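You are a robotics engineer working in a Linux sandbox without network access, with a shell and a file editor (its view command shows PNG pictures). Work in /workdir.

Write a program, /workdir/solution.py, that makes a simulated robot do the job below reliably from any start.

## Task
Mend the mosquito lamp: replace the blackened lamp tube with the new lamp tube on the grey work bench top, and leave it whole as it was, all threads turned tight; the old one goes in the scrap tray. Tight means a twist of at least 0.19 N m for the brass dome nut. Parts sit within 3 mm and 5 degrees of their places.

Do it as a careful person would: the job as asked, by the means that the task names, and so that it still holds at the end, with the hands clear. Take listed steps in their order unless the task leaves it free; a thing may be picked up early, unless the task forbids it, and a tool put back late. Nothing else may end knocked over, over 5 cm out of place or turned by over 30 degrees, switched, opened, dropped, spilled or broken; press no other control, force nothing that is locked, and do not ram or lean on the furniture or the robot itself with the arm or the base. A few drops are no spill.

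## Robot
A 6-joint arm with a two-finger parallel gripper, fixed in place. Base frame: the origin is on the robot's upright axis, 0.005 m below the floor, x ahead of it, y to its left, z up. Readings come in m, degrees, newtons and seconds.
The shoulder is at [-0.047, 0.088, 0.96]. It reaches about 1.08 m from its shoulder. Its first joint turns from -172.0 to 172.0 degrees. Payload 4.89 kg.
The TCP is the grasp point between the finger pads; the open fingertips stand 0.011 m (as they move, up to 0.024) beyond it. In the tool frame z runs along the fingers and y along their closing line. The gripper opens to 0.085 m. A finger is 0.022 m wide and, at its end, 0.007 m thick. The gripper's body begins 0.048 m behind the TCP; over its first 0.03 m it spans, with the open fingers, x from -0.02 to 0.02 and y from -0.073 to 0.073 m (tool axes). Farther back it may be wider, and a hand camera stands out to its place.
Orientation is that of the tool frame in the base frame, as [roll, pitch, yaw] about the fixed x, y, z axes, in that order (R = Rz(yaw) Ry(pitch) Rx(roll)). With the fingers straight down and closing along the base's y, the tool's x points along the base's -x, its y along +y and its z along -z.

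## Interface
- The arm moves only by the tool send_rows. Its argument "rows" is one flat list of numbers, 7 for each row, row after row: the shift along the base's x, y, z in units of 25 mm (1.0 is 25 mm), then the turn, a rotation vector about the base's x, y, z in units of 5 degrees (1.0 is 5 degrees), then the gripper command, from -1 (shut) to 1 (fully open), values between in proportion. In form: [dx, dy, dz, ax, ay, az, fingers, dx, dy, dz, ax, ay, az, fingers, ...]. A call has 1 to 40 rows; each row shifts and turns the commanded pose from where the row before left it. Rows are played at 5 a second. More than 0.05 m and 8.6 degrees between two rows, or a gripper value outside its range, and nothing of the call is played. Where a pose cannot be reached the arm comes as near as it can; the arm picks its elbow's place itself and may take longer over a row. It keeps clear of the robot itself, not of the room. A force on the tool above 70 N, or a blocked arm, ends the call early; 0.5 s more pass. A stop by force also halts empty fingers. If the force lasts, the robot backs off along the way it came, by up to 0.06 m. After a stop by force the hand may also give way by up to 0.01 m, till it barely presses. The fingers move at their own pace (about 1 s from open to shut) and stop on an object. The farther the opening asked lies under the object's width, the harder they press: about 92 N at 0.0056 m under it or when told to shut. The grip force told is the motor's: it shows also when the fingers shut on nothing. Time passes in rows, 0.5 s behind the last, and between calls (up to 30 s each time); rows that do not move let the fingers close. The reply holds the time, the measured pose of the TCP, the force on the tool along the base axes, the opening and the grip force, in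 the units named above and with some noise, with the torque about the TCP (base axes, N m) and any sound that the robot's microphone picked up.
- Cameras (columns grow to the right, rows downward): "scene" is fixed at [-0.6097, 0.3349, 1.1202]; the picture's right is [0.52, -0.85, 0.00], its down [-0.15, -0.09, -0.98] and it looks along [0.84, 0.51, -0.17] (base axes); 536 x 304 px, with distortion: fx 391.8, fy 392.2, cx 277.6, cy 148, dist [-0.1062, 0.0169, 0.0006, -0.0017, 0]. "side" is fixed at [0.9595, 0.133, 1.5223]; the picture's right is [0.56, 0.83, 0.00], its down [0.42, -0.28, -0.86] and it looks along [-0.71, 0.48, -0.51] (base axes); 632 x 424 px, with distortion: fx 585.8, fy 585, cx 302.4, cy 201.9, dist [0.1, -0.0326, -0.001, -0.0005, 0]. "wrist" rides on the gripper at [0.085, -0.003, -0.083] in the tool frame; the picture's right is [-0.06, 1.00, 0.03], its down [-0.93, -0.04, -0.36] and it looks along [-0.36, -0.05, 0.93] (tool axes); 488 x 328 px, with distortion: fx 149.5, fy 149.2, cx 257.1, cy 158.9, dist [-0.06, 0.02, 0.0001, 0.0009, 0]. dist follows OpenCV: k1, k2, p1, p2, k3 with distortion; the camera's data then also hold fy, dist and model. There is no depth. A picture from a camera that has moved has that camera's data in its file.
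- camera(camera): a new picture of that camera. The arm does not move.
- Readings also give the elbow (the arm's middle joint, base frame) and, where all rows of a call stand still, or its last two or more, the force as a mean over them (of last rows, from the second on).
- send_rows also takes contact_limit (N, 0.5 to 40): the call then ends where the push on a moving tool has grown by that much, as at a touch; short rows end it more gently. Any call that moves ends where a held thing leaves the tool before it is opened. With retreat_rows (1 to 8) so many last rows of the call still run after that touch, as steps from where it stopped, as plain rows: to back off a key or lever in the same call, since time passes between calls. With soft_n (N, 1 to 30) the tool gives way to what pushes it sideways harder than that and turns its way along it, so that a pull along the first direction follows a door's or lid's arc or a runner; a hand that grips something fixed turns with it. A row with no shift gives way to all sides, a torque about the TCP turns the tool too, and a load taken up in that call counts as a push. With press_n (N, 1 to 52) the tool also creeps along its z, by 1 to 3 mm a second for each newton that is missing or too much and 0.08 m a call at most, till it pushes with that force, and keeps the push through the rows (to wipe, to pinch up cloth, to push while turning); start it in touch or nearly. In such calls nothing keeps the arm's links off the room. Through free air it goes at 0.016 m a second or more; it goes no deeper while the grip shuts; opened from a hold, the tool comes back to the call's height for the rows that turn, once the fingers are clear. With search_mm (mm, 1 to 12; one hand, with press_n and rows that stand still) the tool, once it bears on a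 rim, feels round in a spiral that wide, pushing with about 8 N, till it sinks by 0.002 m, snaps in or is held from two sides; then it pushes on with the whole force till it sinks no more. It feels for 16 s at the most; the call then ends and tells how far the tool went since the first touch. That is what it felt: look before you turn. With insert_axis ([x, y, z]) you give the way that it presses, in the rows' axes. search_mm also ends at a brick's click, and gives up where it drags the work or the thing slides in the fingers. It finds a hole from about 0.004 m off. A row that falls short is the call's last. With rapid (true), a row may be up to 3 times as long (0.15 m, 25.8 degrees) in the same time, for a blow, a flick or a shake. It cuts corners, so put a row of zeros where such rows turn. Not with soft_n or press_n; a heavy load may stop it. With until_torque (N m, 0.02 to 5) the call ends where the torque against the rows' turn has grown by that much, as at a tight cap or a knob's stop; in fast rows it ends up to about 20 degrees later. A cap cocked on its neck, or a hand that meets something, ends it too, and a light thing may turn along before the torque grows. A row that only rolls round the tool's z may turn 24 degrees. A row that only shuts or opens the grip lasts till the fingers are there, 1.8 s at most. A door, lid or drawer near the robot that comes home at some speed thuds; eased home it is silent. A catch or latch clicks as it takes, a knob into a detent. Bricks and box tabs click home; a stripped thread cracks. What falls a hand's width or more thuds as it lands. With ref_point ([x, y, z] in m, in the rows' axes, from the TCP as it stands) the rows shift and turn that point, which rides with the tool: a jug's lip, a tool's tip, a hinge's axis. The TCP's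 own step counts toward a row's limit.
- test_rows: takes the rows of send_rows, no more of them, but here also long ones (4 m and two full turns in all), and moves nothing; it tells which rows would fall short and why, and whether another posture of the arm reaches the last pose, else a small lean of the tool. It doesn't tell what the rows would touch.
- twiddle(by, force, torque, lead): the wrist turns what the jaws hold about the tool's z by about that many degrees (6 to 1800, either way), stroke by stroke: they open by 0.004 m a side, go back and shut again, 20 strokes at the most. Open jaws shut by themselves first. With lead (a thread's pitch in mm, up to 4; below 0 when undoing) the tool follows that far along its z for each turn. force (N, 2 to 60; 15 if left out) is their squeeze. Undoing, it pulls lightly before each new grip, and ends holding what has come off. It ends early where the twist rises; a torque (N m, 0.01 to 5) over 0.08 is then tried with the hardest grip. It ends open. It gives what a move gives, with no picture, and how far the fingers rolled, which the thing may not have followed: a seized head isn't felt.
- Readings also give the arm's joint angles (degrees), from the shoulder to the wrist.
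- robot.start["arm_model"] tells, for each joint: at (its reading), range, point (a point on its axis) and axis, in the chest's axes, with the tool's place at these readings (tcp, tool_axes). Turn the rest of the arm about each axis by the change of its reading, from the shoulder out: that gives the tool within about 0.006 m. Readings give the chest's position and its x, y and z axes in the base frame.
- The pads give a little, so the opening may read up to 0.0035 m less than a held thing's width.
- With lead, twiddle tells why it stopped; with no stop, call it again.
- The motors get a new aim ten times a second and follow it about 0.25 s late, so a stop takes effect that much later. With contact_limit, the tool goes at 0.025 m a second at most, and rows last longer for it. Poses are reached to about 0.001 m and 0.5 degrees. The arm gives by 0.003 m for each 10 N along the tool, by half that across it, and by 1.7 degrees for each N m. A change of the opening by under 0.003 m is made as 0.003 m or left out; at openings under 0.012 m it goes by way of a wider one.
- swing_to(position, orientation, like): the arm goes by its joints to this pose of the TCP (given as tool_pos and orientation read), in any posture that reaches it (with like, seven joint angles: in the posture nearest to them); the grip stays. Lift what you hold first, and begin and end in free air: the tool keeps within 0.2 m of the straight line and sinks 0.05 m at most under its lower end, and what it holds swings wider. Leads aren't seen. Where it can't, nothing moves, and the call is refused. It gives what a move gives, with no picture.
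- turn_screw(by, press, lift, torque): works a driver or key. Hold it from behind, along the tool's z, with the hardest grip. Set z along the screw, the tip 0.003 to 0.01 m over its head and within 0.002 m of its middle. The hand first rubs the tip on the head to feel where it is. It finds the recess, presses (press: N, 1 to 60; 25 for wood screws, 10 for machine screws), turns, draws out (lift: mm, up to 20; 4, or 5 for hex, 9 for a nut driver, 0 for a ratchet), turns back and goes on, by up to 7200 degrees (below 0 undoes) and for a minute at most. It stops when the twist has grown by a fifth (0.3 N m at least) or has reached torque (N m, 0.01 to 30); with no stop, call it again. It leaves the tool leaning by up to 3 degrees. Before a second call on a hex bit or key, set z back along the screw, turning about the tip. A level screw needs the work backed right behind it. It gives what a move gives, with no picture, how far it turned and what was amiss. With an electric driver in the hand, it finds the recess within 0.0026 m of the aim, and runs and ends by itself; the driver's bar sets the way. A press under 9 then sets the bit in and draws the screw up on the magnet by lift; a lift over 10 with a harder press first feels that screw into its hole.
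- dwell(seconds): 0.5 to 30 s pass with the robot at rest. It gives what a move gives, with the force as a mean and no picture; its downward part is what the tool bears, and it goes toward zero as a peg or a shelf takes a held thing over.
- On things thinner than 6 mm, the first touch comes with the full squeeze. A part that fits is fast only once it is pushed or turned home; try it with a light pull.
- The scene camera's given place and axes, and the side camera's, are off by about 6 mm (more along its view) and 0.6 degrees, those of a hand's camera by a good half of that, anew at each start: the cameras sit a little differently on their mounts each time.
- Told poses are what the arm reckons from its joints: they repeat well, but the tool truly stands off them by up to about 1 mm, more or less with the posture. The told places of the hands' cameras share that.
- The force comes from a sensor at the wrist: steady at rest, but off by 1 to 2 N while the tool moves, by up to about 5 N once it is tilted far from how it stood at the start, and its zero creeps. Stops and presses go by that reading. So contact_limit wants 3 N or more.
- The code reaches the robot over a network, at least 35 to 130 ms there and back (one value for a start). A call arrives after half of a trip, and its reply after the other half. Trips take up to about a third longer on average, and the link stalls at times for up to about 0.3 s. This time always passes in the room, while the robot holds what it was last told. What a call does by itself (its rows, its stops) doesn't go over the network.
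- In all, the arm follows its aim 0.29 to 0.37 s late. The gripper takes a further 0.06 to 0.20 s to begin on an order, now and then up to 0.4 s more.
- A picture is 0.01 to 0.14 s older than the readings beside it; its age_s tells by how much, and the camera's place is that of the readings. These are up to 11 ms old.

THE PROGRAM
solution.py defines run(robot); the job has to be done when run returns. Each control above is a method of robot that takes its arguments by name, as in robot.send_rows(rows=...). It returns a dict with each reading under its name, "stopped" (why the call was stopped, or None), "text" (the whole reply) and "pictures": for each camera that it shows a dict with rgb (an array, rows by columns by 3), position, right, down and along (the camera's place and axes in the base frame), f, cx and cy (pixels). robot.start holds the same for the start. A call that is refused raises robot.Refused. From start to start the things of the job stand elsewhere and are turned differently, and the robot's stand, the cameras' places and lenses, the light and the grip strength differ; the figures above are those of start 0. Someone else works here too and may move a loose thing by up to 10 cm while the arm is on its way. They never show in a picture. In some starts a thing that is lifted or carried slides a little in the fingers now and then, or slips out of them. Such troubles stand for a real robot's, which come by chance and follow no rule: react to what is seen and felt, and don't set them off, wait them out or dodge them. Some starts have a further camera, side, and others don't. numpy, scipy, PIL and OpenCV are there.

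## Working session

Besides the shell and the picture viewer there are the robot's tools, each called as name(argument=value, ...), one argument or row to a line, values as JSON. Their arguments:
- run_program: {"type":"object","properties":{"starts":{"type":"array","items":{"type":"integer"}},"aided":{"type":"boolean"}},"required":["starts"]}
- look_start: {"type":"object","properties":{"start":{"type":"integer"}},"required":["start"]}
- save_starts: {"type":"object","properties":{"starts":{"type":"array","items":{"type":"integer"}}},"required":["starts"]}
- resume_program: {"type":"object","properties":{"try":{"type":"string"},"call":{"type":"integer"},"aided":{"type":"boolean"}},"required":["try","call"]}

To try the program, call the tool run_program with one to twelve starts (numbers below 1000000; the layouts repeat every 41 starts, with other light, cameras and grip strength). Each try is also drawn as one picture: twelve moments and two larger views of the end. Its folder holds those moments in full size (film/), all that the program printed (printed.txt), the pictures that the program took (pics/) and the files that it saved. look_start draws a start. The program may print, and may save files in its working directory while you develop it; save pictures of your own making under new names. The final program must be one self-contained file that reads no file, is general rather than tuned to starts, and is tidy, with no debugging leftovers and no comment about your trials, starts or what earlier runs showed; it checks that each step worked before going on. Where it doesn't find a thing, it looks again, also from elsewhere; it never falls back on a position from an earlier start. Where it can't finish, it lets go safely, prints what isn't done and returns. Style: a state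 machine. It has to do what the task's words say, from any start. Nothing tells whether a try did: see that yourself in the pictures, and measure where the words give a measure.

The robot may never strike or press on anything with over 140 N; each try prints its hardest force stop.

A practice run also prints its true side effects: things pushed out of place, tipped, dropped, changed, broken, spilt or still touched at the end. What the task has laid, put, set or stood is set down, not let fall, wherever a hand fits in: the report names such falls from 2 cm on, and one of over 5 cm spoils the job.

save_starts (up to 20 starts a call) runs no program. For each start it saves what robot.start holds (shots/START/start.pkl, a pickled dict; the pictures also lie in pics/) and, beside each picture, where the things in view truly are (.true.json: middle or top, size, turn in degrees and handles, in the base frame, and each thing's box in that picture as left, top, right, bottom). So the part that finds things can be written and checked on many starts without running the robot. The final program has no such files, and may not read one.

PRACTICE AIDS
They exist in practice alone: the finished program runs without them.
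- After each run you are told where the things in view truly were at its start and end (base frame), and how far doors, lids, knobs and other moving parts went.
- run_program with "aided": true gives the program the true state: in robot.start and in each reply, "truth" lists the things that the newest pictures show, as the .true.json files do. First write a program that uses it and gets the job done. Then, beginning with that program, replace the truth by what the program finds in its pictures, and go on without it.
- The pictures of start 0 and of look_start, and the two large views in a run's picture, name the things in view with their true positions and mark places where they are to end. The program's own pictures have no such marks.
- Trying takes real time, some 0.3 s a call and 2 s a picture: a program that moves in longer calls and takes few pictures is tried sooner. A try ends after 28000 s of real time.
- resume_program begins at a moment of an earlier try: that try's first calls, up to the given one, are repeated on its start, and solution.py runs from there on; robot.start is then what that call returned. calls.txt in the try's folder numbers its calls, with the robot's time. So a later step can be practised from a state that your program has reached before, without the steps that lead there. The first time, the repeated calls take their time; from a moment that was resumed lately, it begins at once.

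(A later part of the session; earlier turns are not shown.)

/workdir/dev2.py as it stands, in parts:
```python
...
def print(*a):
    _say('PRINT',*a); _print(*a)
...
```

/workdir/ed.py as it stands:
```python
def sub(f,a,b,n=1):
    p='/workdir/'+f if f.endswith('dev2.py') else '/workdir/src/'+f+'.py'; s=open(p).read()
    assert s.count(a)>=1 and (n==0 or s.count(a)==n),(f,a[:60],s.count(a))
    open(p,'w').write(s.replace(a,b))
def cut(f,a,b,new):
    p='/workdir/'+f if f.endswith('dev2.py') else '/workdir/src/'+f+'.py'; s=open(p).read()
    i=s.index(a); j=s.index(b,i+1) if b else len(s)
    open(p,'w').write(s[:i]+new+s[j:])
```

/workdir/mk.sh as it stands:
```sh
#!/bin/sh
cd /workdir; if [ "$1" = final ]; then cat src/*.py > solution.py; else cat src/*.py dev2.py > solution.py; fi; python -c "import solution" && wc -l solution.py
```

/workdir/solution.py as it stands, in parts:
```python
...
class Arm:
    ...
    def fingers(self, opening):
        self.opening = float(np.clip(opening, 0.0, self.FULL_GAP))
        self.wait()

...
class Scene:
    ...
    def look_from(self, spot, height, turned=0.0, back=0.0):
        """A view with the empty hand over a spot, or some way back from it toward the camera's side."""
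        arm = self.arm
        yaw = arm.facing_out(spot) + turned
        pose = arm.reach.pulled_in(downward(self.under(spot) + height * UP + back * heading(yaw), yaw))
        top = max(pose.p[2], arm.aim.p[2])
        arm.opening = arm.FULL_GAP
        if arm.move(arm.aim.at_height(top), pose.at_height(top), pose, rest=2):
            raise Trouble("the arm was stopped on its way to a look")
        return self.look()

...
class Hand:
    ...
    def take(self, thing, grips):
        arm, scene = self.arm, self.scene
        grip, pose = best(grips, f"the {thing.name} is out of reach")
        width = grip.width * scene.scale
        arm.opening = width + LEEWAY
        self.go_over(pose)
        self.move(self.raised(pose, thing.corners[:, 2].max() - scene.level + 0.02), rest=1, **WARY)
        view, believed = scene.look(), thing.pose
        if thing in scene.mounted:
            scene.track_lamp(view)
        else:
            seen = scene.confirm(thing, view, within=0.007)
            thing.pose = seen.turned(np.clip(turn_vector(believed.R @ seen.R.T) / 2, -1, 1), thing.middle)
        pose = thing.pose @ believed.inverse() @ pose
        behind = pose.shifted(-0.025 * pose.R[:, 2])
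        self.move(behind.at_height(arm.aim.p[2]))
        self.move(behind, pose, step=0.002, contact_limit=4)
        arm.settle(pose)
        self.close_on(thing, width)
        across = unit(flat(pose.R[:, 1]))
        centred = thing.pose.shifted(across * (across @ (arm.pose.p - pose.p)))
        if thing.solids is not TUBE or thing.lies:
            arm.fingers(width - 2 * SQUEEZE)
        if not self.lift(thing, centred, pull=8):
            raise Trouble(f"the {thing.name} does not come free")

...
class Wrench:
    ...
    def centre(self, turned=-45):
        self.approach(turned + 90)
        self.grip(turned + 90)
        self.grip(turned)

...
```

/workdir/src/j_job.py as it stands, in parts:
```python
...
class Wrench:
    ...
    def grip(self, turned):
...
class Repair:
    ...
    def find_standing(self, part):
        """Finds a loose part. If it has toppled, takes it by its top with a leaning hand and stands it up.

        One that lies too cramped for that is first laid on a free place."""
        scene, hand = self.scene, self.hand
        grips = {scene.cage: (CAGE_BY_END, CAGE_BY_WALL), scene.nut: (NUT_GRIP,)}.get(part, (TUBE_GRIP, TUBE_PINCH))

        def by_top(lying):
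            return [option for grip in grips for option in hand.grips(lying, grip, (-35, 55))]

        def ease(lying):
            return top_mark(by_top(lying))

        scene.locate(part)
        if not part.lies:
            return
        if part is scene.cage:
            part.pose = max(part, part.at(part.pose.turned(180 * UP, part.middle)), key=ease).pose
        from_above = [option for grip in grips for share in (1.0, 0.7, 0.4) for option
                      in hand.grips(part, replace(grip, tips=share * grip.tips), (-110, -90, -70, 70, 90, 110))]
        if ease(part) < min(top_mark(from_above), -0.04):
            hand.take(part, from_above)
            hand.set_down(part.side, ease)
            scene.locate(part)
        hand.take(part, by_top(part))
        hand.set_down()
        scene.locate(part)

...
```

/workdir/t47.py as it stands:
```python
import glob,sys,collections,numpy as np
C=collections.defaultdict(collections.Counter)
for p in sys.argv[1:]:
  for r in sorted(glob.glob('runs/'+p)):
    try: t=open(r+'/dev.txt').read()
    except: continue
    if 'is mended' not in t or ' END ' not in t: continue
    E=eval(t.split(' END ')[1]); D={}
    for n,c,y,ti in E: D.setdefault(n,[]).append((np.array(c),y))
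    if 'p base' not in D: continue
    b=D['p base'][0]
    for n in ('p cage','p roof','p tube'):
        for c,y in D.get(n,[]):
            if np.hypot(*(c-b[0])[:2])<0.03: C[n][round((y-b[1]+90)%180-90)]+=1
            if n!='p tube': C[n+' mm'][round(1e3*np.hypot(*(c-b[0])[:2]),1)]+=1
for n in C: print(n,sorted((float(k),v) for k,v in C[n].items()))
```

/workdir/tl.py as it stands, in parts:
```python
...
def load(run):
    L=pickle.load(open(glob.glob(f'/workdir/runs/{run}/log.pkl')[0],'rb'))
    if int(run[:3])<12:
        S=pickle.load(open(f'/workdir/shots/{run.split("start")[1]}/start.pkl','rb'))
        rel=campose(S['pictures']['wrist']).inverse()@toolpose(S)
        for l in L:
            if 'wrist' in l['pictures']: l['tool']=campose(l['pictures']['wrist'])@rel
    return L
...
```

View /workdir/runs/052_start340/film.png

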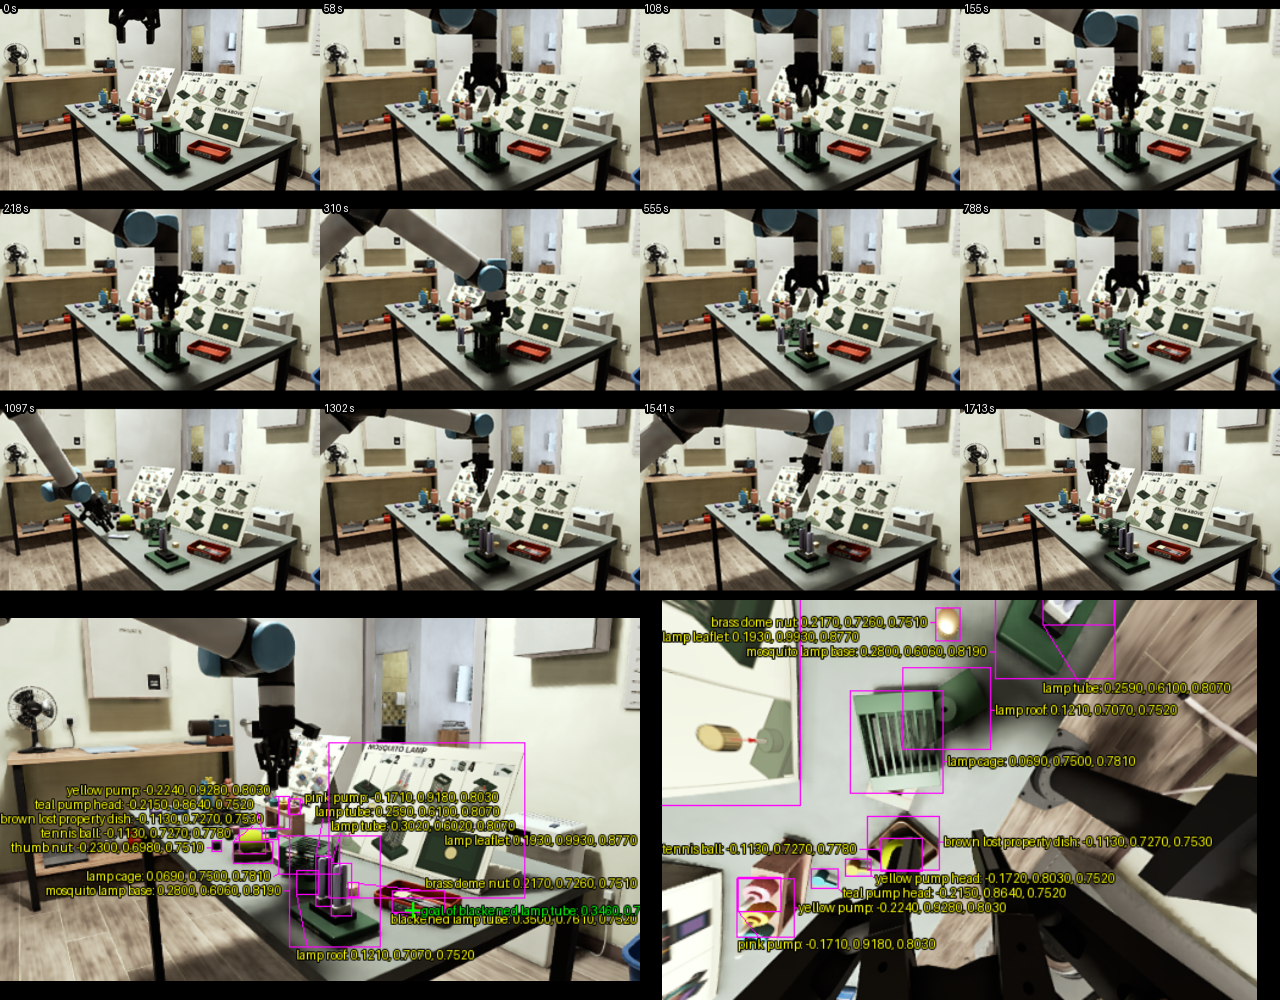

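```bash
cd /workdir && python - <<'E'
from ed import *
sub('j_job','''        from_above = [option for grip in grips for share in (1.0, 0.7, 0.4) for option
''','''        from_above = [option for grip in grips if not grip.aside for share in (1.0, 0.7, 0.4) for option
''')
E
./mk.sh; awk 'length>120' src/*.py
```

```text
1946 solution.py
```

run_program(
  starts=[346,347,348,349,350,351,352,353,354,355,356,334],
  aided=true,
)

```text
start 346: the program ran to its end; ended at 954 s after 440 calls; force stops 0; side effects: none; picture: runs/053_start346/film.png
truly, at the start (base frame, m): mosquito lamp base middle [0.249, 0.644, 0.819], turned -18.0 degrees; lamp tube middle [0.407, 0.663, 0.788], turned -108.0 degrees; lamp tube middle [0.228, 0.65, 0.807], turned -18.0 degrees; lamp cage middle [0.249, 0.644, 0.813], turned -18.0 degrees; lamp roof middle [0.249, 0.644, 0.872], turned -18.0 degrees; brass dome nut middle [0.249, 0.644, 0.893], turned -18.0 degrees; blackened lamp tube middle [0.269, 0.637, 0.807], turned -18.0 degrees; scrap tray top [0.455, 0.792, 0.745], turned -10.0 degrees
truly, at the end (base frame, m): mosquito lamp base middle [0.249, 0.644, 0.819], turned -18.0 degrees; lamp tube middle [0.27, 0.637, 0.807], turned -18.0 degrees; lamp tube middle [0.228, 0.65, 0.807], turned -18.0 degrees; lamp cage middle [0.248, 0.643, 0.813], turned -18.0 degrees; lamp roof middle [0.249, 0.644, 0.872], turned -18.0 degrees; brass dome nut middle [0.249, 0.644, 0.893], turned -103.0 degrees; blackened lamp tube middle [0.45, 0.79, 0.752], turned 171.0 degrees; scrap tray top [0.461, 0.791, 0.745], turned -9.0 degrees; scrap tray middle [0.461, 0.791, 0.755], turned -9.0 degrees; lamp leaflet middle [0.245, 1.008, 0.875], turned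 -5.0 degrees; tennis ball middle [-0.071, 0.742, 0.778], turned -62.0 degrees
The lamp is mended; its nut took a twist of 0.37 N m.

start 347: the program ran to its end; ended at 1145 s after 511 calls; force stops 0; side effects: none; picture: runs/053_start347/film.png
truly, at the start (base frame, m): mosquito lamp base middle [0.321, 0.548, 0.824], turned -23.0 degrees; lamp tube middle [0.43, 0.529, 0.792], turned -149.0 degrees; lamp tube middle [0.301, 0.557, 0.812], turned -23.0 degrees; lamp cage middle [0.321, 0.548, 0.819], turned -23.0 degrees; lamp roof middle [0.321, 0.548, 0.88], turned -23.0 degrees; brass dome nut middle [0.321, 0.548, 0.903], turned -104.0 degrees; blackened lamp tube middle [0.342, 0.539, 0.812], turned -23.0 degrees; scrap tray top [0.538, 0.623, 0.748], turned -28.0 degrees; tennis ball middle [0.072, 0.78, 0.781], turned -56.0 degrees; thumb nut middle [-0.065, 0.769, 0.755], turned -31.0 degrees; brown lost property dish middle [0.072, 0.78, 0.757], turned -56.0 degrees; thumb nut middle [-0.098, 0.809, 0.755], turned -11.0 degrees; teal pump head middle [-0.045, 0.88, 0.754], turned -67.0 degrees; yellow pump head middle [0.024, 0.899, 0.754], turned -45.0 degrees
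truly, at the end (base frame, m): mosquito lamp base middle [0.321, 0.548, 0.824], turned -23.0 degrees; lamp tube middle [0.342, 0.539, 0.812], turned -23.0 degrees; lamp tube middle [0.301, 0.557, 0.812], turned -23.0 degrees; lamp cage middle [0.321, 0.549, 0.819], turned -23.0 degrees; lamp roof middle [0.321, 0.548, 0.88], turned -23.0 degrees; brass dome nut middle [0.321, 0.548, 0.902], turned 115.0 degrees; blackened lamp tube middle [0.534, 0.623, 0.755], turned 152.0 degrees; scrap tray top [0.54, 0.621, 0.748], turned -27.0 degrees; scrap tray middle [0.54, 0.621, 0.757], turned -27.0 degrees; lamp leaflet middle [0.491, 0.858, 0.874], turned -33.0 degrees; tennis ball middle [0.072, 0.78, 0.781], turned -56.0 degrees
fit_nut: the dome nut is not where it was
The lamp is mended; its nut took a twist of 0.30 N m.

start 348: the program ran to its end; ended at 1010 s after 455 calls; force stops 0; side effects: none; picture: runs/053_start348/film.png
truly, at the start (base frame, m): mosquito lamp base middle [0.122, 0.726, 0.814], turned -16.0 degrees; lamp tube middle [-0.035, 0.848, 0.784], turned 137.0 degrees; lamp tube middle [0.101, 0.731, 0.803], turned -16.0 degrees; lamp cage middle [0.122, 0.726, 0.809], turned -16.0 degrees; lamp roof middle [0.122, 0.726, 0.867], turned -16.0 degrees; brass dome nut middle [0.122, 0.726, 0.89], turned 109.0 degrees; blackened lamp tube middle [0.143, 0.72, 0.803], turned -16.0 degrees; scrap tray top [0.314, 0.782, 0.743], turned -6.0 degrees
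truly, at the end (base frame, m): mosquito lamp base middle [0.124, 0.728, 0.814], turned -19.0 degrees; lamp tube middle [0.143, 0.721, 0.803], turned 161.0 degrees; lamp tube middle [0.103, 0.734, 0.803], turned -19.0 degrees; lamp cage middle [0.123, 0.728, 0.809], turned -19.0 degrees; lamp roof middle [0.123, 0.728, 0.867], turned -19.0 degrees; brass dome nut middle [0.124, 0.728, 0.888], turned 106.0 degrees; blackened lamp tube middle [0.318, 0.779, 0.749], turned 174.0 degrees; scrap tray top [0.314, 0.782, 0.743], turned -6.0 degrees; scrap tray middle [0.314, 0.782, 0.752], turned -6.0 degrees; tennis ball middle [-0.19, 0.725, 0.776], turned -51.0 degrees; lamp leaflet middle [0.125, 1.105, 0.874], turned -8.0 degrees; brown lost property dish middle [-0.19, 0.725, 0.752], turned -51.0 degrees
The lamp is mended; its nut took a twist of 0.30 N m.

start 349: the program ran to its end; ended at 1071 s after 506 calls; force stops 0; side effects: none; picture: runs/053_start349/film.png
truly, at the start (base frame, m): mosquito lamp base middle [0.178, 0.822, 0.811], turned -31.0 degrees; lamp tube middle [0.292, 0.705, 0.78], turned -109.0 degrees; lamp tube middle [0.16, 0.833, 0.799], turned -31.0 degrees; lamp cage middle [0.178, 0.822, 0.806], turned -31.0 degrees; lamp roof middle [0.178, 0.822, 0.864], turned -31.0 degrees; brass dome nut middle [0.178, 0.822, 0.886], turned -48.0 degrees; blackened lamp tube middle [0.197, 0.81, 0.799], turned -31.0 degrees; scrap tray top [0.379, 0.804, 0.738], turned 8.0 degrees
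truly, at the end (base frame, m): mosquito lamp base middle [0.178, 0.822, 0.811], turned -35.0 degrees; lamp tube middle [0.196, 0.81, 0.799], turned -35.0 degrees; lamp tube middle [0.161, 0.835, 0.799], turned -35.0 degrees; lamp cage middle [0.179, 0.823, 0.806], turned -36.0 degrees; lamp roof middle [0.178, 0.823, 0.864], turned -35.0 degrees; brass dome nut middle [0.178, 0.822, 0.885], turned -115.0 degrees; blackened lamp tube middle [0.374, 0.8, 0.745], turned 9.0 degrees; scrap tray top [0.383, 0.804, 0.738], turned 8.0 degrees; lamp leaflet middle [0.18, 1.099, 0.873], turned 4.0 degrees; scrap tray middle [0.383, 0.804, 0.749], turned 8.0 degrees; tennis ball middle [-0.102, 0.768, 0.771], turned 12.0 degrees; brown lost property dish middle [-0.102, 0.768, 0.747], turned 12.0 degrees; pink pump middle [-0.168, 0.915, 0.797], turned -6.0 degrees
The lamp is mended; its nut took a twist of 0.38 N m.

start 350: the program ran to its end; ended at 1008 s after 459 calls; force stops 0; side effects: none; picture: runs/053_start350/film.png
truly, at the start (base frame, m): mosquito lamp base middle [0.034, 0.798, 0.824], turned -18.0 degrees; lamp tube middle [-0.033, 0.953, 0.794], turned 155.0 degrees; lamp tube middle [0.013, 0.805, 0.813], turned -18.0 degrees; lamp cage middle [0.034, 0.798, 0.819], turned -18.0 degrees; lamp roof middle [0.034, 0.798, 0.877], turned -18.0 degrees; brass dome nut middle [0.034, 0.798, 0.898], turned -18.0 degrees; blackened lamp tube middle [0.054, 0.792, 0.813], turned -18.0 degrees; scrap tray top [0.257, 0.874, 0.752], turned -12.0 degrees
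truly, at the end (base frame, m): mosquito lamp base middle [0.033, 0.798, 0.824], turned -18.0 degrees; lamp tube middle [0.054, 0.791, 0.813], turned 161.0 degrees; lamp tube middle [0.013, 0.805, 0.813], turned -18.0 degrees; lamp cage middle [0.033, 0.799, 0.819], turned -18.0 degrees; lamp roof middle [0.034, 0.798, 0.877], turned -18.0 degrees; brass dome nut middle [0.033, 0.798, 0.898], turned -47.0 degrees; blackened lamp tube middle [0.253, 0.874, 0.759], turned -12.0 degrees; scrap tray top [0.257, 0.875, 0.752], turned -12.0 degrees; tennis ball middle [-0.226, 0.855, 0.785], turned -21.0 degrees; scrap tray middle [0.257, 0.875, 0.763], turned -12.0 degrees; brown lost property dish middle [-0.226, 0.855, 0.761], turned -21.0 degrees; lamp leaflet middle [0.041, 1.145, 0.873], turned 6.0 degrees
The lamp is mended; its nut took a twist of 0.35 N m.

start 351: the program ran to its end; ended at 1081 s after 507 calls; force stops 0; side effects: none; picture: runs/053_start351/film.png
truly, at the start (base frame, m): mosquito lamp base middle [0.502, 0.582, 0.825], turned -25.0 degrees; lamp tube middle [0.457, 0.819, 0.793], turned 9.0 degrees; lamp tube middle [0.481, 0.592, 0.812], turned -25.0 degrees; lamp cage middle [0.502, 0.582, 0.819], turned -25.0 degrees; lamp roof middle [0.502, 0.582, 0.881], turned -25.0 degrees; brass dome nut middle [0.502, 0.582, 0.903], turned -25.0 degrees; blackened lamp tube middle [0.522, 0.573, 0.812], turned -25.0 degrees; scrap tray top [0.601, 0.723, 0.748], turned 123.0 degrees; tennis ball middle [0.299, 0.686, 0.781], turned -75.0 degrees; brown lost property dish middle [0.299, 0.686, 0.756], turned -75.0 degrees; thumb nut middle [0.226, 0.775, 0.755], turned -34.0 degrees; thumb nut middle [0.111, 0.816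, 0.755], turned -30.0 degrees; yellow pump head middle [0.352, 0.852, 0.755], turned -62.0 degrees
truly, at the end (base frame, m): mosquito lamp base middle [0.504, 0.583, 0.825], turned -29.0 degrees; lamp tube middle [0.524, 0.571, 0.812], turned 151.0 degrees; lamp tube middle [0.484, 0.594, 0.812], turned -29.0 degrees; lamp cage middle [0.504, 0.582, 0.819], turned -29.0 degrees; lamp roof middle [0.504, 0.583, 0.881], turned -28.0 degrees; brass dome nut middle [0.504, 0.583, 0.903], turned 66.0 degrees; blackened lamp tube middle [0.595, 0.721, 0.756], turned -64.0 degrees; scrap tray top [0.601, 0.723, 0.748], turned 123.0 degrees; scrap tray middle [0.601, 0.723, 0.759], turned 123.0 degrees; tennis ball middle [0.299, 0.686, 0.781], turned -75.0 degrees; brown lost property dish middle [0.299, 0.686, 0.756], turned -75.0 degrees; lamp leaflet middle [0.677, 0.889, 0.875], turned -34.0 degrees; yellow pump head middle [0.352, 0.852, 0.755], turned -62.0 degrees
The lamp is mended; its nut took a twist of 0.38 N m.

start 352: the program ran to its end; ended at 1001 s after 459 calls; force stops 0; side effects: none; picture: runs/053_start352/film.png
truly, at the start (base frame, m): mosquito lamp base middle [0.37, 0.48, 0.826], turned -43.0 degrees; lamp tube middle [0.457, 0.385, 0.795], turned -115.0 degrees; lamp tube middle [0.354, 0.495, 0.814], turned -43.0 degrees; lamp cage middle [0.37, 0.48, 0.821], turned -43.0 degrees; lamp roof middle [0.37, 0.48, 0.88], turned -43.0 degrees; brass dome nut middle [0.37, 0.48, 0.903], turned 137.0 degrees; blackened lamp tube middle [0.386, 0.465, 0.814], turned -43.0 degrees; scrap tray top [0.593, 0.428, 0.752], turned 54.0 degrees; scrap tray middle [0.593, 0.428, 0.762], turned 54.0 degrees
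truly, at the end (base frame, m): mosquito lamp base middle [0.37, 0.48, 0.826], turned -44.0 degrees; lamp tube middle [0.386, 0.465, 0.814], turned -43.0 degrees; lamp tube middle [0.354, 0.496, 0.814], turned -44.0 degrees; lamp cage middle [0.37, 0.481, 0.821], turned -44.0 degrees; lamp roof middle [0.37, 0.481, 0.88], turned -43.0 degrees; brass dome nut middle [0.37, 0.48, 0.902], turned -26.0 degrees; blackened lamp tube middle [0.598, 0.431, 0.759], turned -126.0 degrees; scrap tray top [0.591, 0.426, 0.752], turned 55.0 degrees; tennis ball middle [0.275, 0.604, 0.786], turned -32.0 degrees; brown lost property dish middle [0.275, 0.604, 0.761], turned -32.0 degrees; scrap tray middle [0.591, 0.426, 0.762], turned 55.0 degrees; yellow pump head middle [0.262, 0.726, 0.76], turned 0.0 degrees; pink pump middle [0.353, 0.833, 0.812], turned -42.0 degrees; thumb nut middle [0.173, 0.697, 0.76], turned -41.0 degrees
The lamp is mended; its nut took a twist of 0.28 N m.

start 353: the program ran to its end; ended at 993 s after 459 calls; force stops 0; side effects: none; picture: runs/053_start353/film.png
truly, at the start (base frame, m): mosquito lamp base middle [0.003, 0.696, 0.823], turned 1.0 degrees; lamp tube middle [-0.165, 0.73, 0.792], turned -70.0 degrees; lamp tube middle [-0.018, 0.696, 0.811], turned 1.0 degrees; lamp cage middle [0.003, 0.696, 0.817], turned 1.0 degrees; lamp roof middle [0.003, 0.696, 0.875], turned 1.0 degrees; brass dome nut middle [0.003, 0.696, 0.897], turned -128.0 degrees; blackened lamp tube middle [0.025, 0.696, 0.811], turned 1.0 degrees; scrap tray top [-0.018, 0.884, 0.75], turned -104.0 degrees; tennis ball middle [-0.352, 0.642, 0.783], turned 6.0 degrees
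truly, at the end (base frame, m): mosquito lamp base middle [0.003, 0.696, 0.823], turned 1.0 degrees; lamp tube middle [0.025, 0.697, 0.811], turned 1.0 degrees; lamp tube middle [-0.018, 0.696, 0.811], turned 1.0 degrees; lamp cage middle [0.003, 0.696, 0.817], turned 1.0 degrees; lamp roof middle [0.003, 0.697, 0.875], turned 1.0 degrees; brass dome nut middle [0.003, 0.696, 0.896], turned 8.0 degrees; blackened lamp tube middle [-0.018, 0.878, 0.757], turned -105.0 degrees; scrap tray top [-0.016, 0.889, 0.75], turned -104.0 degrees; scrap tray middle [-0.016, 0.889, 0.76], turned -104.0 degrees
The lamp is mended; its nut took a twist of 0.30 N m.

start 354: the program ran to its end; ended at 1075 s after 502 calls; force stops 0; side effects: none; picture: runs/053_start354/film.png
truly, at the start (base frame, m): mosquito lamp base middle [0.615, 0.68, 0.82], turned -67.0 degrees; lamp tube middle [0.482, 0.891, 0.788], turned 64.0 degrees; lamp tube middle [0.606, 0.7, 0.807], turned -67.0 degrees; lamp cage middle [0.615, 0.68, 0.814], turned -67.0 degrees; lamp roof middle [0.615, 0.68, 0.875], turned -67.0 degrees; brass dome nut middle [0.615, 0.68, 0.898], turned -134.0 degrees; blackened lamp tube middle [0.624, 0.659, 0.807], turned -67.0 degrees; scrap tray top [0.77, 0.601, 0.743], turned -34.0 degrees
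truly, at the end (base frame, m): mosquito lamp base middle [0.616, 0.679, 0.82], turned -74.0 degrees; lamp tube middle [0.622, 0.657, 0.807], turned 106.0 degrees; lamp tube middle [0.61, 0.701, 0.807], turned -74.0 degrees; lamp cage middle [0.617, 0.679, 0.814], turned -74.0 degrees; lamp roof middle [0.616, 0.678, 0.875], turned -74.0 degrees; brass dome nut middle [0.616, 0.679, 0.897], turned -36.0 degrees; blackened lamp tube middle [0.771, 0.599, 0.75], turned 146.0 degrees; scrap tray top [0.775, 0.598, 0.743], turned -34.0 degrees; lamp leaflet middle [0.773, 0.876, 0.88], turned -29.0 degrees; scrap tray middle [0.775, 0.598, 0.753], turned -34.0 degrees; tennis ball middle [0.317, 0.793, 0.777], turned 9.0 degrees
The lamp is mended; its nut took a twist of 0.47 N m.

start 355: the program ran to its end; ended at 1104 s after 524 calls; force stops 0; side effects: none; picture: runs/053_start355/film.png
truly, at the start (base frame, m): mosquito lamp base middle [0.218, 0.776, 0.816], turned -12.0 degrees; lamp tube middle [0.121, 0.925, 0.783], turned -98.0 degrees; lamp tube middle [0.196, 0.78, 0.803], turned -12.0 degrees; lamp cage middle [0.218, 0.776, 0.81], turned -12.0 degrees; lamp roof middle [0.218, 0.776, 0.872], turned -12.0 degrees; brass dome nut middle [0.218, 0.776, 0.895], turned 21.0 degrees; blackened lamp tube middle [0.24, 0.771, 0.803], turned -12.0 degrees; scrap tray top [0.398, 0.838, 0.739], turned -6.0 degrees
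truly, at the end (base frame, m): mosquito lamp base middle [0.218, 0.776, 0.816], turned -12.0 degrees; lamp tube middle [0.24, 0.771, 0.803], turned -12.0 degrees; lamp tube middle [0.196, 0.78, 0.803], turned -12.0 degrees; lamp cage middle [0.218, 0.775, 0.81], turned -12.0 degrees; lamp roof middle [0.219, 0.776, 0.872], turned -12.0 degrees; brass dome nut middle [0.218, 0.776, 0.894], turned 50.0 degrees; blackened lamp tube middle [0.394, 0.837, 0.746], turned 174.0 degrees; scrap tray top [0.398, 0.838, 0.739], turned -6.0 degrees; scrap tray middle [0.398, 0.838, 0.75], turned -6.0 degrees; tennis ball middle [-0.104, 0.799, 0.772], turned 27.0 degrees
The lamp is mended; its nut took a twist of 0.30 N m.

start 356: the program ran to its end; ended at 993 s after 474 calls; force stops 0; side effects: none; picture: runs/053_start356/film.png
truly, at the start (base frame, m): mosquito lamp base middle [0.246, 0.645, 0.83], turned -41.0 degrees; lamp tube middle [0.074, 0.804, 0.797], turned -51.0 degrees; lamp tube middle [0.229, 0.66, 0.817], turned -41.0 degrees; lamp cage middle [0.246, 0.645, 0.824], turned -41.0 degrees; lamp roof middle [0.246, 0.645, 0.886], turned -41.0 degrees; brass dome nut middle [0.246, 0.645, 0.91], turned 42.0 degrees; blackened lamp tube middle [0.264, 0.63, 0.817], turned -41.0 degrees; scrap tray top [0.273, 0.804, 0.752], turned 119.0 degrees; scrap tray middle [0.273, 0.804, 0.762], turned 119.0 degrees; tennis ball middle [-0.141, 0.779, 0.785], turned -60.0 degrees; brown lost property dish middle [-0.141, 0.779, 0.761], turned -60.0 degrees
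truly, at the end (base frame, m): mosquito lamp base middle [0.247, 0.645, 0.83], turned -41.0 degrees; lamp tube middle [0.264, 0.63, 0.817], turned -40.0 degrees; lamp tube middle [0.229, 0.66, 0.817], turned -41.0 degrees; lamp cage middle [0.247, 0.644, 0.824], turned -41.0 degrees; lamp roof middle [0.247, 0.646, 0.886], turned -41.0 degrees; brass dome nut middle [0.247, 0.645, 0.909], turned 76.0 degrees; blackened lamp tube middle [0.276, 0.801, 0.76], turned 119.0 degrees; scrap tray top [0.273, 0.804, 0.752], turned 119.0 degrees; scrap tray middle [0.273, 0.804, 0.762], turned 119.0 degrees
The lamp is mended; its nut took a twist of 0.32 N m.

start 334: the program ran to its end; ended at 1017 s after 462 calls; force stops 0; side effects: none; picture: runs/053_start334/film.png
truly, at the start (base frame, m): mosquito lamp base middle [0.315, 0.667, 0.824], turned -28.0 degrees; lamp tube middle [0.196, 0.904, 0.792], turned -124.0 degrees; lamp tube middle [0.295, 0.678, 0.811], turned -28.0 degrees; lamp cage middle [0.315, 0.667, 0.818], turned -28.0 degrees; lamp roof middle [0.315, 0.667, 0.879], turned -28.0 degrees; brass dome nut middle [0.315, 0.667, 0.903], turned -50.0 degrees; blackened lamp tube middle [0.335, 0.657, 0.811], turned -28.0 degrees; scrap tray top [0.353, 0.841, 0.748], turned -10.0 degrees; tennis ball middle [-0.14, 0.74, 0.78], turned -20.0 degrees; brown lost property dish middle [-0.14, 0.74, 0.756], turned -20.0 degrees; scrap tray middle [0.353, 0.841, 0.758], turned -10.0 degrees
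truly, at the end (base frame, m): mosquito lamp base middle [0.315, 0.667, 0.824], turned -28.0 degrees; lamp tube middle [0.335, 0.657, 0.811], turned -27.0 degrees; lamp tube middle [0.295, 0.678, 0.811], turned -28.0 degrees; lamp cage middle [0.314, 0.668, 0.818], turned -28.0 degrees; lamp roof middle [0.315, 0.668, 0.879], turned -28.0 degrees; brass dome nut middle [0.315, 0.667, 0.901], turned -24.0 degrees; blackened lamp tube middle [0.347, 0.84, 0.755], turned -10.0 degrees; scrap tray top [0.354, 0.841, 0.748], turned -9.0 degrees; scrap tray middle [0.354, 0.841, 0.758], turned -9.0 degrees
The lamp is mended; its nut took a twist of 0.30 N m.
```

```bash
cd /workdir; for s in 354 351 349 348; do sed -n '/STATE run_nut_down/,$p' runs/053_start$s/dev.txt | grep -v END | cut -c1-170; echo; done; python t47.py 053 2>&1 | tail -15
```

```text
 794.3 #360 STATE run_nut_down
 797.8 #362   confirm lamp base pic 69 0.65 0.65/0.70@0 0.39/0.62@29 d [0.2 -0.8] 0.2 ERR[-0.6 -0.0 -0.3] yaw -0.4 tilt 0.0/0
 967.7 #435       stop stopped in row 15: the torque grew by the amount asked; the commanded  [-0.4, 0.1, 0.7] z 0.1777 
 971.8 #435   wrench run_down True rise 0.5 axis 0.0 0.1 0.0 0.0 0.0 0.0 0.1 0.1 0.3 0.2 0.0 0.1 0.2 0.1 0.2 0.2 0.1 0.0 [-0.4  0.1  0.7] 36.0 ERR[-0.9 0.8 -0.3] yaw -0.4
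 975.3 #437 STATE tighten_nut
 978.3 #439   confirm lamp base pic 70 0.61 0.61/0.68@0 0.28/0.85@28 d [0.8 -0.6] 0.6 ERR[-0.1 0.2 -0.3] yaw 0.3 tilt 0.0/0
 983.6 #440   nutyaw 57
1018.8 #468   wrench tighten 0.2 rise 0.5 axis 0.1 0.1 0.03 0.09 0.10 0.16 0.23 -0.06 0.26 0.05 0.21 0.15 -0.02 [-0.06  0.47 -0.46] 0.2 ERR[-0.9 0.6 -0.3] yaw 0.3 tilt 0.
1026.1 #472   recognise lamp base pic 72 2 0.67/0.77@0 0.31/0.87@24 0.31/0.71@28 0.26/0.73@0 ERR[-1.0 -0.2 -0.3] yaw 0.0 tilt 0.0/0
1030.5 #474   confirm lamp base pic 73 0.56 0.56/0.67@0 0.29/0.83@29 d [1.3 -0.9] 0.5 ERR[-0.6 -0.3 -0.3] yaw 0.6 tilt 0.0/0
1035.7 #475   nutyaw 42
1062.8 #494   wrench tighten 0.47000000000000003 rise 0.5 axis 0.3 0.8 0.46 0.49 [ 0.02  0.01 -0.2 ] 0.2 ERR[-1.4 -0.1 -0.3] yaw 0.6 tilt 0.0/0
1070.1 #498   recognise lamp base pic 75 2 0.67/0.79@0 0.31/0.86@25 0.31/0.72@28 0.31/0.85@31 ERR[-0.8 -0.1 -0.3] yaw -0.1 tilt 0.0/0
1070.1 #498 STATE inspect
1070.1 #499   confirm roof pic 76 0.68 0.68/0.95@0 0.44/0.90@21 d [0.6 0.1] -0.3 ERR[-0.8 1.1 0.7] yaw -0.4 tilt 0.0/0
1070.1 #499   confirm dome nut pic 76 0.66 0.66/0.66@0 d [0.9 -0.3] 0.0 ERR[-0.5 -0.3 1.1] yaw 0.0 tilt 0.0/0
1074.9 #500 PRINT The lamp is mended; its nut took a twist of 0.47 N m.
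1074.9 #500   nutyaw 38

 789.5 #359 STATE run_nut_down
 792.9 #361   confirm lamp base pic 69 0.78 0.78/0.82@0 0.42/0.78@31 d [0.1 0.3] 0.2 ERR[0.8 0.4 -0.6] yaw -0.0 tilt 0.0/0
 974.8 #436       stop stopped in row 13: the torque grew by the amount asked; the commanded  [2.0, 0.6, 0.4] z 0.1790 
 979.1 #436   wrench run_down True rise 0.0 axis 0.0 0.0 0.1 0.1 0.0 0.1 0.1 0.0 0.1 0.0 0.0 0.1 0.1 0.0 0.2 0.1 0.1 0.0 0.2 0.1 [2.  0.6 0.4] 28.6 ERR[0.6 0.2 -0.6] yaw 
 982.5 #438 STATE tighten_nut
 985.2 #440   confirm lamp base pic 70 0.77 0.77/0.72@0 0.50/0.62@30 d [0.7 -0.0] 0.1 ERR[1.2 0.2 -0.6] yaw 0.0 tilt 0.0/0
 990.3 #441   nutyaw 119
1024.1 #469   wrench tighten 0.15 rise 0.0 axis 0.1 0.2 0.13 -0.02 0.17 0.02 0.06 0.03 0.16 0.11 -0.04 0.13 0.20 [ 0.46 -0.82  0.43] 0.0 ERR[0.5 0.5 -0.6] yaw 0.0 tilt 0.
1031.3 #473   recognise lamp base pic 72 2 0.82/0.81@0 0.39/0.71@31 0.36/0.78@0 0.36/0.77@1 ERR[0.4 0.1 -0.6] yaw 0.4 tilt 0.0/0
1035.2 #475   confirm lamp base pic 73 0.78 0.78/0.71@0 0.44/0.66@34 d [0.1 -0.5] -0.1 ERR[0.5 -0.4 -0.6] yaw 0.2 tilt 0.0/0
1040.3 #476   nutyaw 103
1069.4 #499   wrench tighten 0.38 rise 0.0 axis 0.2 0.3 0.15 0.49 0.19 0.17 0.40 0.57 [ 0.74 -0.77  0.58] 0.4 ERR[0.3 -0.2 -0.6] yaw 0.2 tilt 0.0/0
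1076.4 #503   recognise lamp base pic 75 2 0.82/0.81@0 0.41/0.69@35 0.38/0.85@31 0.36/0.79@0 ERR[0.3 -0.1 -0.6] yaw 0.6 tilt 0.0/0
1076.4 #503 STATE inspect
1076.4 #504   confirm roof pic 76 0.81 0.81/0.93@0 0.44/0.67@22 d [1.0 0.1] 0.1 ERR[0.3 -0.2 -0.1] yaw -0.4 tilt 0.0/0
1076.4 #504   confirm dome nut pic 76 0.67 0.67/0.96@0 d [0.7 -0.7] 0.0 ERR[-0.0 -1.0 0.1] yaw 0.0 tilt 0.0/0
1080.6 #505 PRINT The lamp is mended; its nut took a twist of 0.38 N m.
1080.6 #505   nutyaw 95

 739.0 #335 STATE run_nut_down
 742.3 #337   confirm lamp base pic 64 0.74 0.74/0.73@0 0.42/0.83@28 d [-0.2 -0.3] 0.0 ERR[-0.2 0.1 -0.4] yaw -0.2 tilt 0.0/0
 959.4 #432       stop stopped in row 4: the torque grew by the amount asked; the commanded p [-0.9, -2.1, 0.9] z 0.1726 
 961.1 #432   wrench run_down True rise 0.0 axis 0.1 0.1 0.2 0.0 0.1 0.1 0.0 0.0 0.1 0.1 0.0 0.0 0.0 0.2 0.1 0.4 0.2 0.4 0.2 0.2 0.0 0.1 [-0.9 -2.1  0.9] 33.4 ERR[0.2 0.2
 964.6 #434 STATE tighten_nut
 966.5 #436   confirm lamp base pic 65 0.68 0.68/0.66@0 0.32/0.88@27 d [0.2 -0.3] 0.3 ERR[0.4 -0.1 -0.4] yaw 0.1 tilt 0.0/0
 972.4 #437   nutyaw -56
1010.3 #468   wrench tighten 0.21 rise 0.0 axis 0.0 0.1 -0.08 0.05 0.07 0.14 -0.08 0.19 0.27 0.13 0.24 0.08 0.22 [-0.58 -0.83 -1.2 ] 0.3 ERR[0.1 0.2 -0.4] yaw 0.1 tilt 0.
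1017.6 #472   recognise lamp base pic 67 2 0.75/0.77@0 0.37/0.85@27 0.36/0.74@30 0.32/0.74@0 ERR[0.3 -0.3 -0.4] yaw 0.2 tilt 0.0/0
1021.7 #474   confirm lamp base pic 68 0.71 0.71/0.67@0 0.39/0.89@29 d [0.2 0.5] -0.2 ERR[0.3 -0.3 -0.4] yaw 0.0 tilt 0.0/0
1027.6 #475   nutyaw -73
1047.7 #491       stop  [-2.0, -5.3, 22.6] z 0.1723 
1050.3 #493       stop  [-0.6, -8.6, 24.1] z 0.1722 
1051.3 #494       stop  [0.7, -8.0, 23.0] z 0.1722 
1052.2 #495       stop  [-1.7, -4.2, 21.6] z 0.1721 
1058.7 #498   wrench tighten 0.38 rise 0.0 axis 0.2 0.0 0.39 0.27 0.51 0.37 [-0.39 -1.16 -1.67] 0.0 ERR[0.2 -0.6 -0.4] yaw 0.0 tilt 0.0/0
1066.0 #502   recognise lamp base pic 70 2 0.74/0.78@0 0.38/0.86@28 0.36/0.74@29 0.29/0.76@0 ERR[0.3 0.0 -0.4] yaw -0.2 tilt 0.0/0
1066.0 #502 STATE inspect
1066.0 #503   confirm roof pic 71 0.70 0.70/0.98@0 0.40/0.67@22 d [-0.2 0.6] 0.0 ERR[0.0 -1.0 0.3] yaw -0.1 tilt 0.0/0
1066.0 #503   confirm dome nut pic 71 0.64 0.65/0.89@0 d [0.4 -0.2] 0.0 ERR[0.7 -0.8 0.3] yaw 0.0 tilt 0.0/0
1070.6 #504 PRINT The lamp is mended; its nut took a twist of 0.38 N m.
1070.6 #504   nutyaw -80

 708.4 #310 STATE run_nut_down
 711.7 #312   confirm lamp base pic 64 0.68 0.68/0.71@0 0.42/0.77@22 d [-0.3 0.2] 0.2 ERR[-0.2 0.2 0.2] yaw 0.5 tilt 0.0/0
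 904.0 #391       stop stopped in row 17: the torque grew by the amount asked; the commanded  [-0.7, -0.5, 0.6] z 0.1703 
 908.3 #391   wrench run_down True rise 0.0 axis 0.0 0.1 0.0 0.0 0.2 0.1 0.1 0.1 0.0 0.1 0.1 0.1 0.1 0.0 0.1 0.1 0.2 0.0 0.1 0.1 0.1 0.1 [-0.7 -0.5  0.6] 26.8 ERR[0.2 0.0
 911.9 #393 STATE tighten_nut
 915.4 #395   confirm lamp base pic 65 0.62 0.62/0.61@0 0.38/0.49@28 d [-0.2 0.2] -0.1 ERR[-0.0 0.2 0.2] yaw 0.4 tilt 0.0/0
 921.6 #396   nutyaw 150
 953.5 #421   wrench tighten 0.24 rise 0.0 axis 0.2 0.1 0.14 0.17 0.21 0.25 0.28 0.20 -0.06 0.06 0.02 0.15 0.40 [-0.53 -0.37 -0.44] 0.3 ERR[0.2 -0.2 0.2] yaw 0.4 tilt 0.0
 961.3 #425   recognise lamp base pic 67 2 0.71/0.75@0 0.40/0.83@28 0.37/0.77@26 0.30/0.75@0 ERR[0.2 0.5 0.2] yaw -0.1 tilt 0.0/0
 965.2 #427   confirm lamp base pic 68 0.68 0.68/0.60@0 0.43/0.86@27 d [0.4 1.5] 0.4 ERR[0.6 0.3 0.2] yaw 0.4 tilt 0.0/0
 971.3 #428   nutyaw 132
 997.5 #447   wrench tighten 0.30000000000000004 rise 0.0 axis 1.1 0.5 0.26 0.54 0.25 0.54 0.33 [-0.62 -0.73 -0.59] 0.5 ERR[0.4 -0.0 0.2] yaw 0.4 tilt 0.0/0
1004.9 #451   recognise lamp base pic 70 2 0.71/0.75@0 0.38/0.83@29 0.36/0.77@27 0.32/0.72@0 ERR[-0.6 0.2 0.2] yaw 0.5 tilt 0.0/0
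1004.9 #451 STATE inspect
1004.9 #452   confirm roof pic 71 0.68 0.68/0.93@0 0.45/0.73@20 d [0.8 0.5] -0.2 ERR[0.2 -0.5 0.1] yaw 0.3 tilt 0.0/0
1004.9 #452   confirm dome nut pic 71 0.56 0.58/0.53@0 d [1.5 -0.2] 0.0 ERR[-0.1 -1.2 -0.0] yaw 0.0 tilt 0.0/0
1009.4 #453 PRINT The lamp is mended; its nut took a twist of 0.30 N m.
1009.4 #453   nutyaw 125
```

```bash
cd /workdir && cat > t65.py <<'E'
import glob,pickle,numpy as np,sys
for d in sorted(sum((glob.glob('runs/%s_*'%r) for r in sys.argv[1:]),[])):
    L=pickle.load(open(d+'/log.pkl','rb')); seq=[]
    for e in L:
        T=[t for t in e.get('truth',[]) if t['name']=='mosquito lamp base' and 'centre' in t]
        if T: seq.append((e['tag'],np.array(T[0]['centre']),T[0]['yaw']))
    ch=['%s %.0f'%(b[0],b[2]-a[2]) for a,b in zip(seq,seq[1:]) if abs(b[2]-a[2])>0.9]
    print(d[5:],'%.1f mm %.1f deg'%(1e3*np.linalg.norm(seq[-1][1]-seq[0][1]),seq[-1][2]-seq[0][2]),ch)
E
python t65.py 045 047 048 053
```

```text
045_start166 1.4 mm 0.0 deg []
045_start173 0.0 mm 0.0 deg []
045_start297 0.0 mm -1.0 deg ['fit_cage -1']
045_start298 1.4 mm -1.0 deg ['tighten_nut -1']
045_start299 0.0 mm 0.0 deg ['fit_nut 1', 'tighten_nut -1']
045_start300 0.0 mm 0.0 deg []
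045_start301 1.4 mm 0.0 deg []
045_start302 1.0 mm 0.0 deg []
045_start303 0.0 mm 0.0 deg []
045_start304 0.0 mm -1.0 deg ['remove_nut -1']
045_start305 0.0 mm 0.0 deg []
045_start306 0.0 mm 0.0 deg []
047_start301 1.0 mm 0.0 deg []
047_start307 0.0 mm 0.0 deg []
047_start308 1.0 mm 0.0 deg ['tighten_nut 1', 'tighten_nut -1']
047_start309 1.0 mm 0.0 deg []
047_start310 0.0 mm -1.0 deg ['fit_roof -1']
047_start311 0.0 mm 0.0 deg []
047_start312 1.4 mm 0.0 deg []
047_start313 1.0 mm 0.0 deg []
047_start314 0.0 mm 0.0 deg []
047_start315 4.1 mm -5.0 deg ['tighten_nut -4', 'tighten_nut -1']
047_start316 0.0 mm -1.0 deg ['fit_nut -1']
047_start317 1.0 mm 0.0 deg []
048_start328 1.0 mm 0.0 deg []
048_start329 0.0 mm 0.0 deg []
048_start330 2.2 mm 0.0 deg ['remove_nut 2', 'tighten_nut -2']
048_start331 0.0 mm 1.0 deg ['remove_nut 1']
048_start332 0.0 mm 0.0 deg []
048_start333 0.0 mm 0.0 deg []
048_start334 0.0 mm 0.0 deg []
048_start335 1.0 mm 0.0 deg []
048_start336 1.4 mm 1.0 deg ['remove_nut 1']
048_start337 0.0 mm 0.0 deg []
048_start338 1.0 mm 0.0 deg []
048_start339 0.0 mm 0.0 deg []
053_start334 0.0 mm 0.0 deg []
053_start346 0.0 mm 0.0 deg []
053_start347 0.0 mm 0.0 deg []
053_start348 2.8 mm -3.0 deg ['tighten_nut -1', 'tighten_nut -2']
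053_start349 0.0 mm -4.0 deg ['tighten_nut -4']
053_start350 1.0 mm 0.0 deg []
053_start351 2.2 mm -4.0 deg ['tighten_nut -3', 'tighten_nut -1']
053_start352 0.0 mm -1.0 deg ['tighten_nut -1']
053_start353 0.0 mm 0.0 deg []
053_start354 1.4 mm -7.0 deg ['tighten_nut -7']
053_start355 0.0 mm 0.0 deg []
053_start356 1.0 mm 0.0 deg []
```

```bash
cd /workdir && rm -rf src_bak_053 && cp -r src src_bak_053 && ./mk.sh final && python - <<'E'
import ast,re,collections
s=open('solution.py').read(); t=ast.parse(s)
words=collections.Counter(re.findall(r'[A-Za-z_]\w*',s))
for n in ast.walk(t):
    if isinstance(n,(ast.FunctionDef,ast.ClassDef)) and words[n.name]<2: print('unused def',n.name)
    if isinstance(n,ast.Name) and isinstance(n.ctx,ast.Store) and words[n.id]<2: print('unused name',n.id)
    if isinstance(n,ast.Attribute) and isinstance(n.ctx,ast.Store) and words[n.attr]<2: print('unused attr',n.attr)
    if isinstance(n,ast.FunctionDef):
        loads={m.id for m in ast.walk(n) if isinstance(m,ast.Name) and isinstance(m.ctx,ast.Load)}
        for m in ast.walk(n):
            if isinstance(m,ast.Name) and isinstance(m.ctx,ast.Store) and m.id not in loads and m.id!='_': print('unused local',n.name,m.id)
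        for a in n.args.args:
            if a.arg not in loads and a.arg!='self': print('unused arg',n.name,a.arg)
print(max(map(len,s.split('\n'))))
E
grep -n -i "open(\|truth\|pickle\|debug\|trial\|earlier\|todo" solution.py; grep -n "print(" solution.py
```

```text
1856 solution.py
unused def __matmul__
unused local undo scene
120
1606:                print(f"{state.__name__}: {trouble}")
1645:        print("Not done: " + "; ".join(undone or ["the last check of the lamp"]))
1851:        print(f"The lamp is mended; its nut took a twist of {self.twist:.2f} N m.")
```

```bash
cd /workdir && python - <<'E'
from ed import *
sub('j_job','''        arm, scene = self.arm, self.scene
        self.centre()
        arm.fingers(0.0)''','''        arm = self.arm
        self.centre()
        arm.fingers(0.0)''')
E
./mk.sh final && tail -5 solution.py && md5sum solution.py
```

```text
1856 solution.py
        return None


def run(robot):
    Repair(robot).run()
31f9a266c45a35bb17e92426ec749df6  solution.py
```

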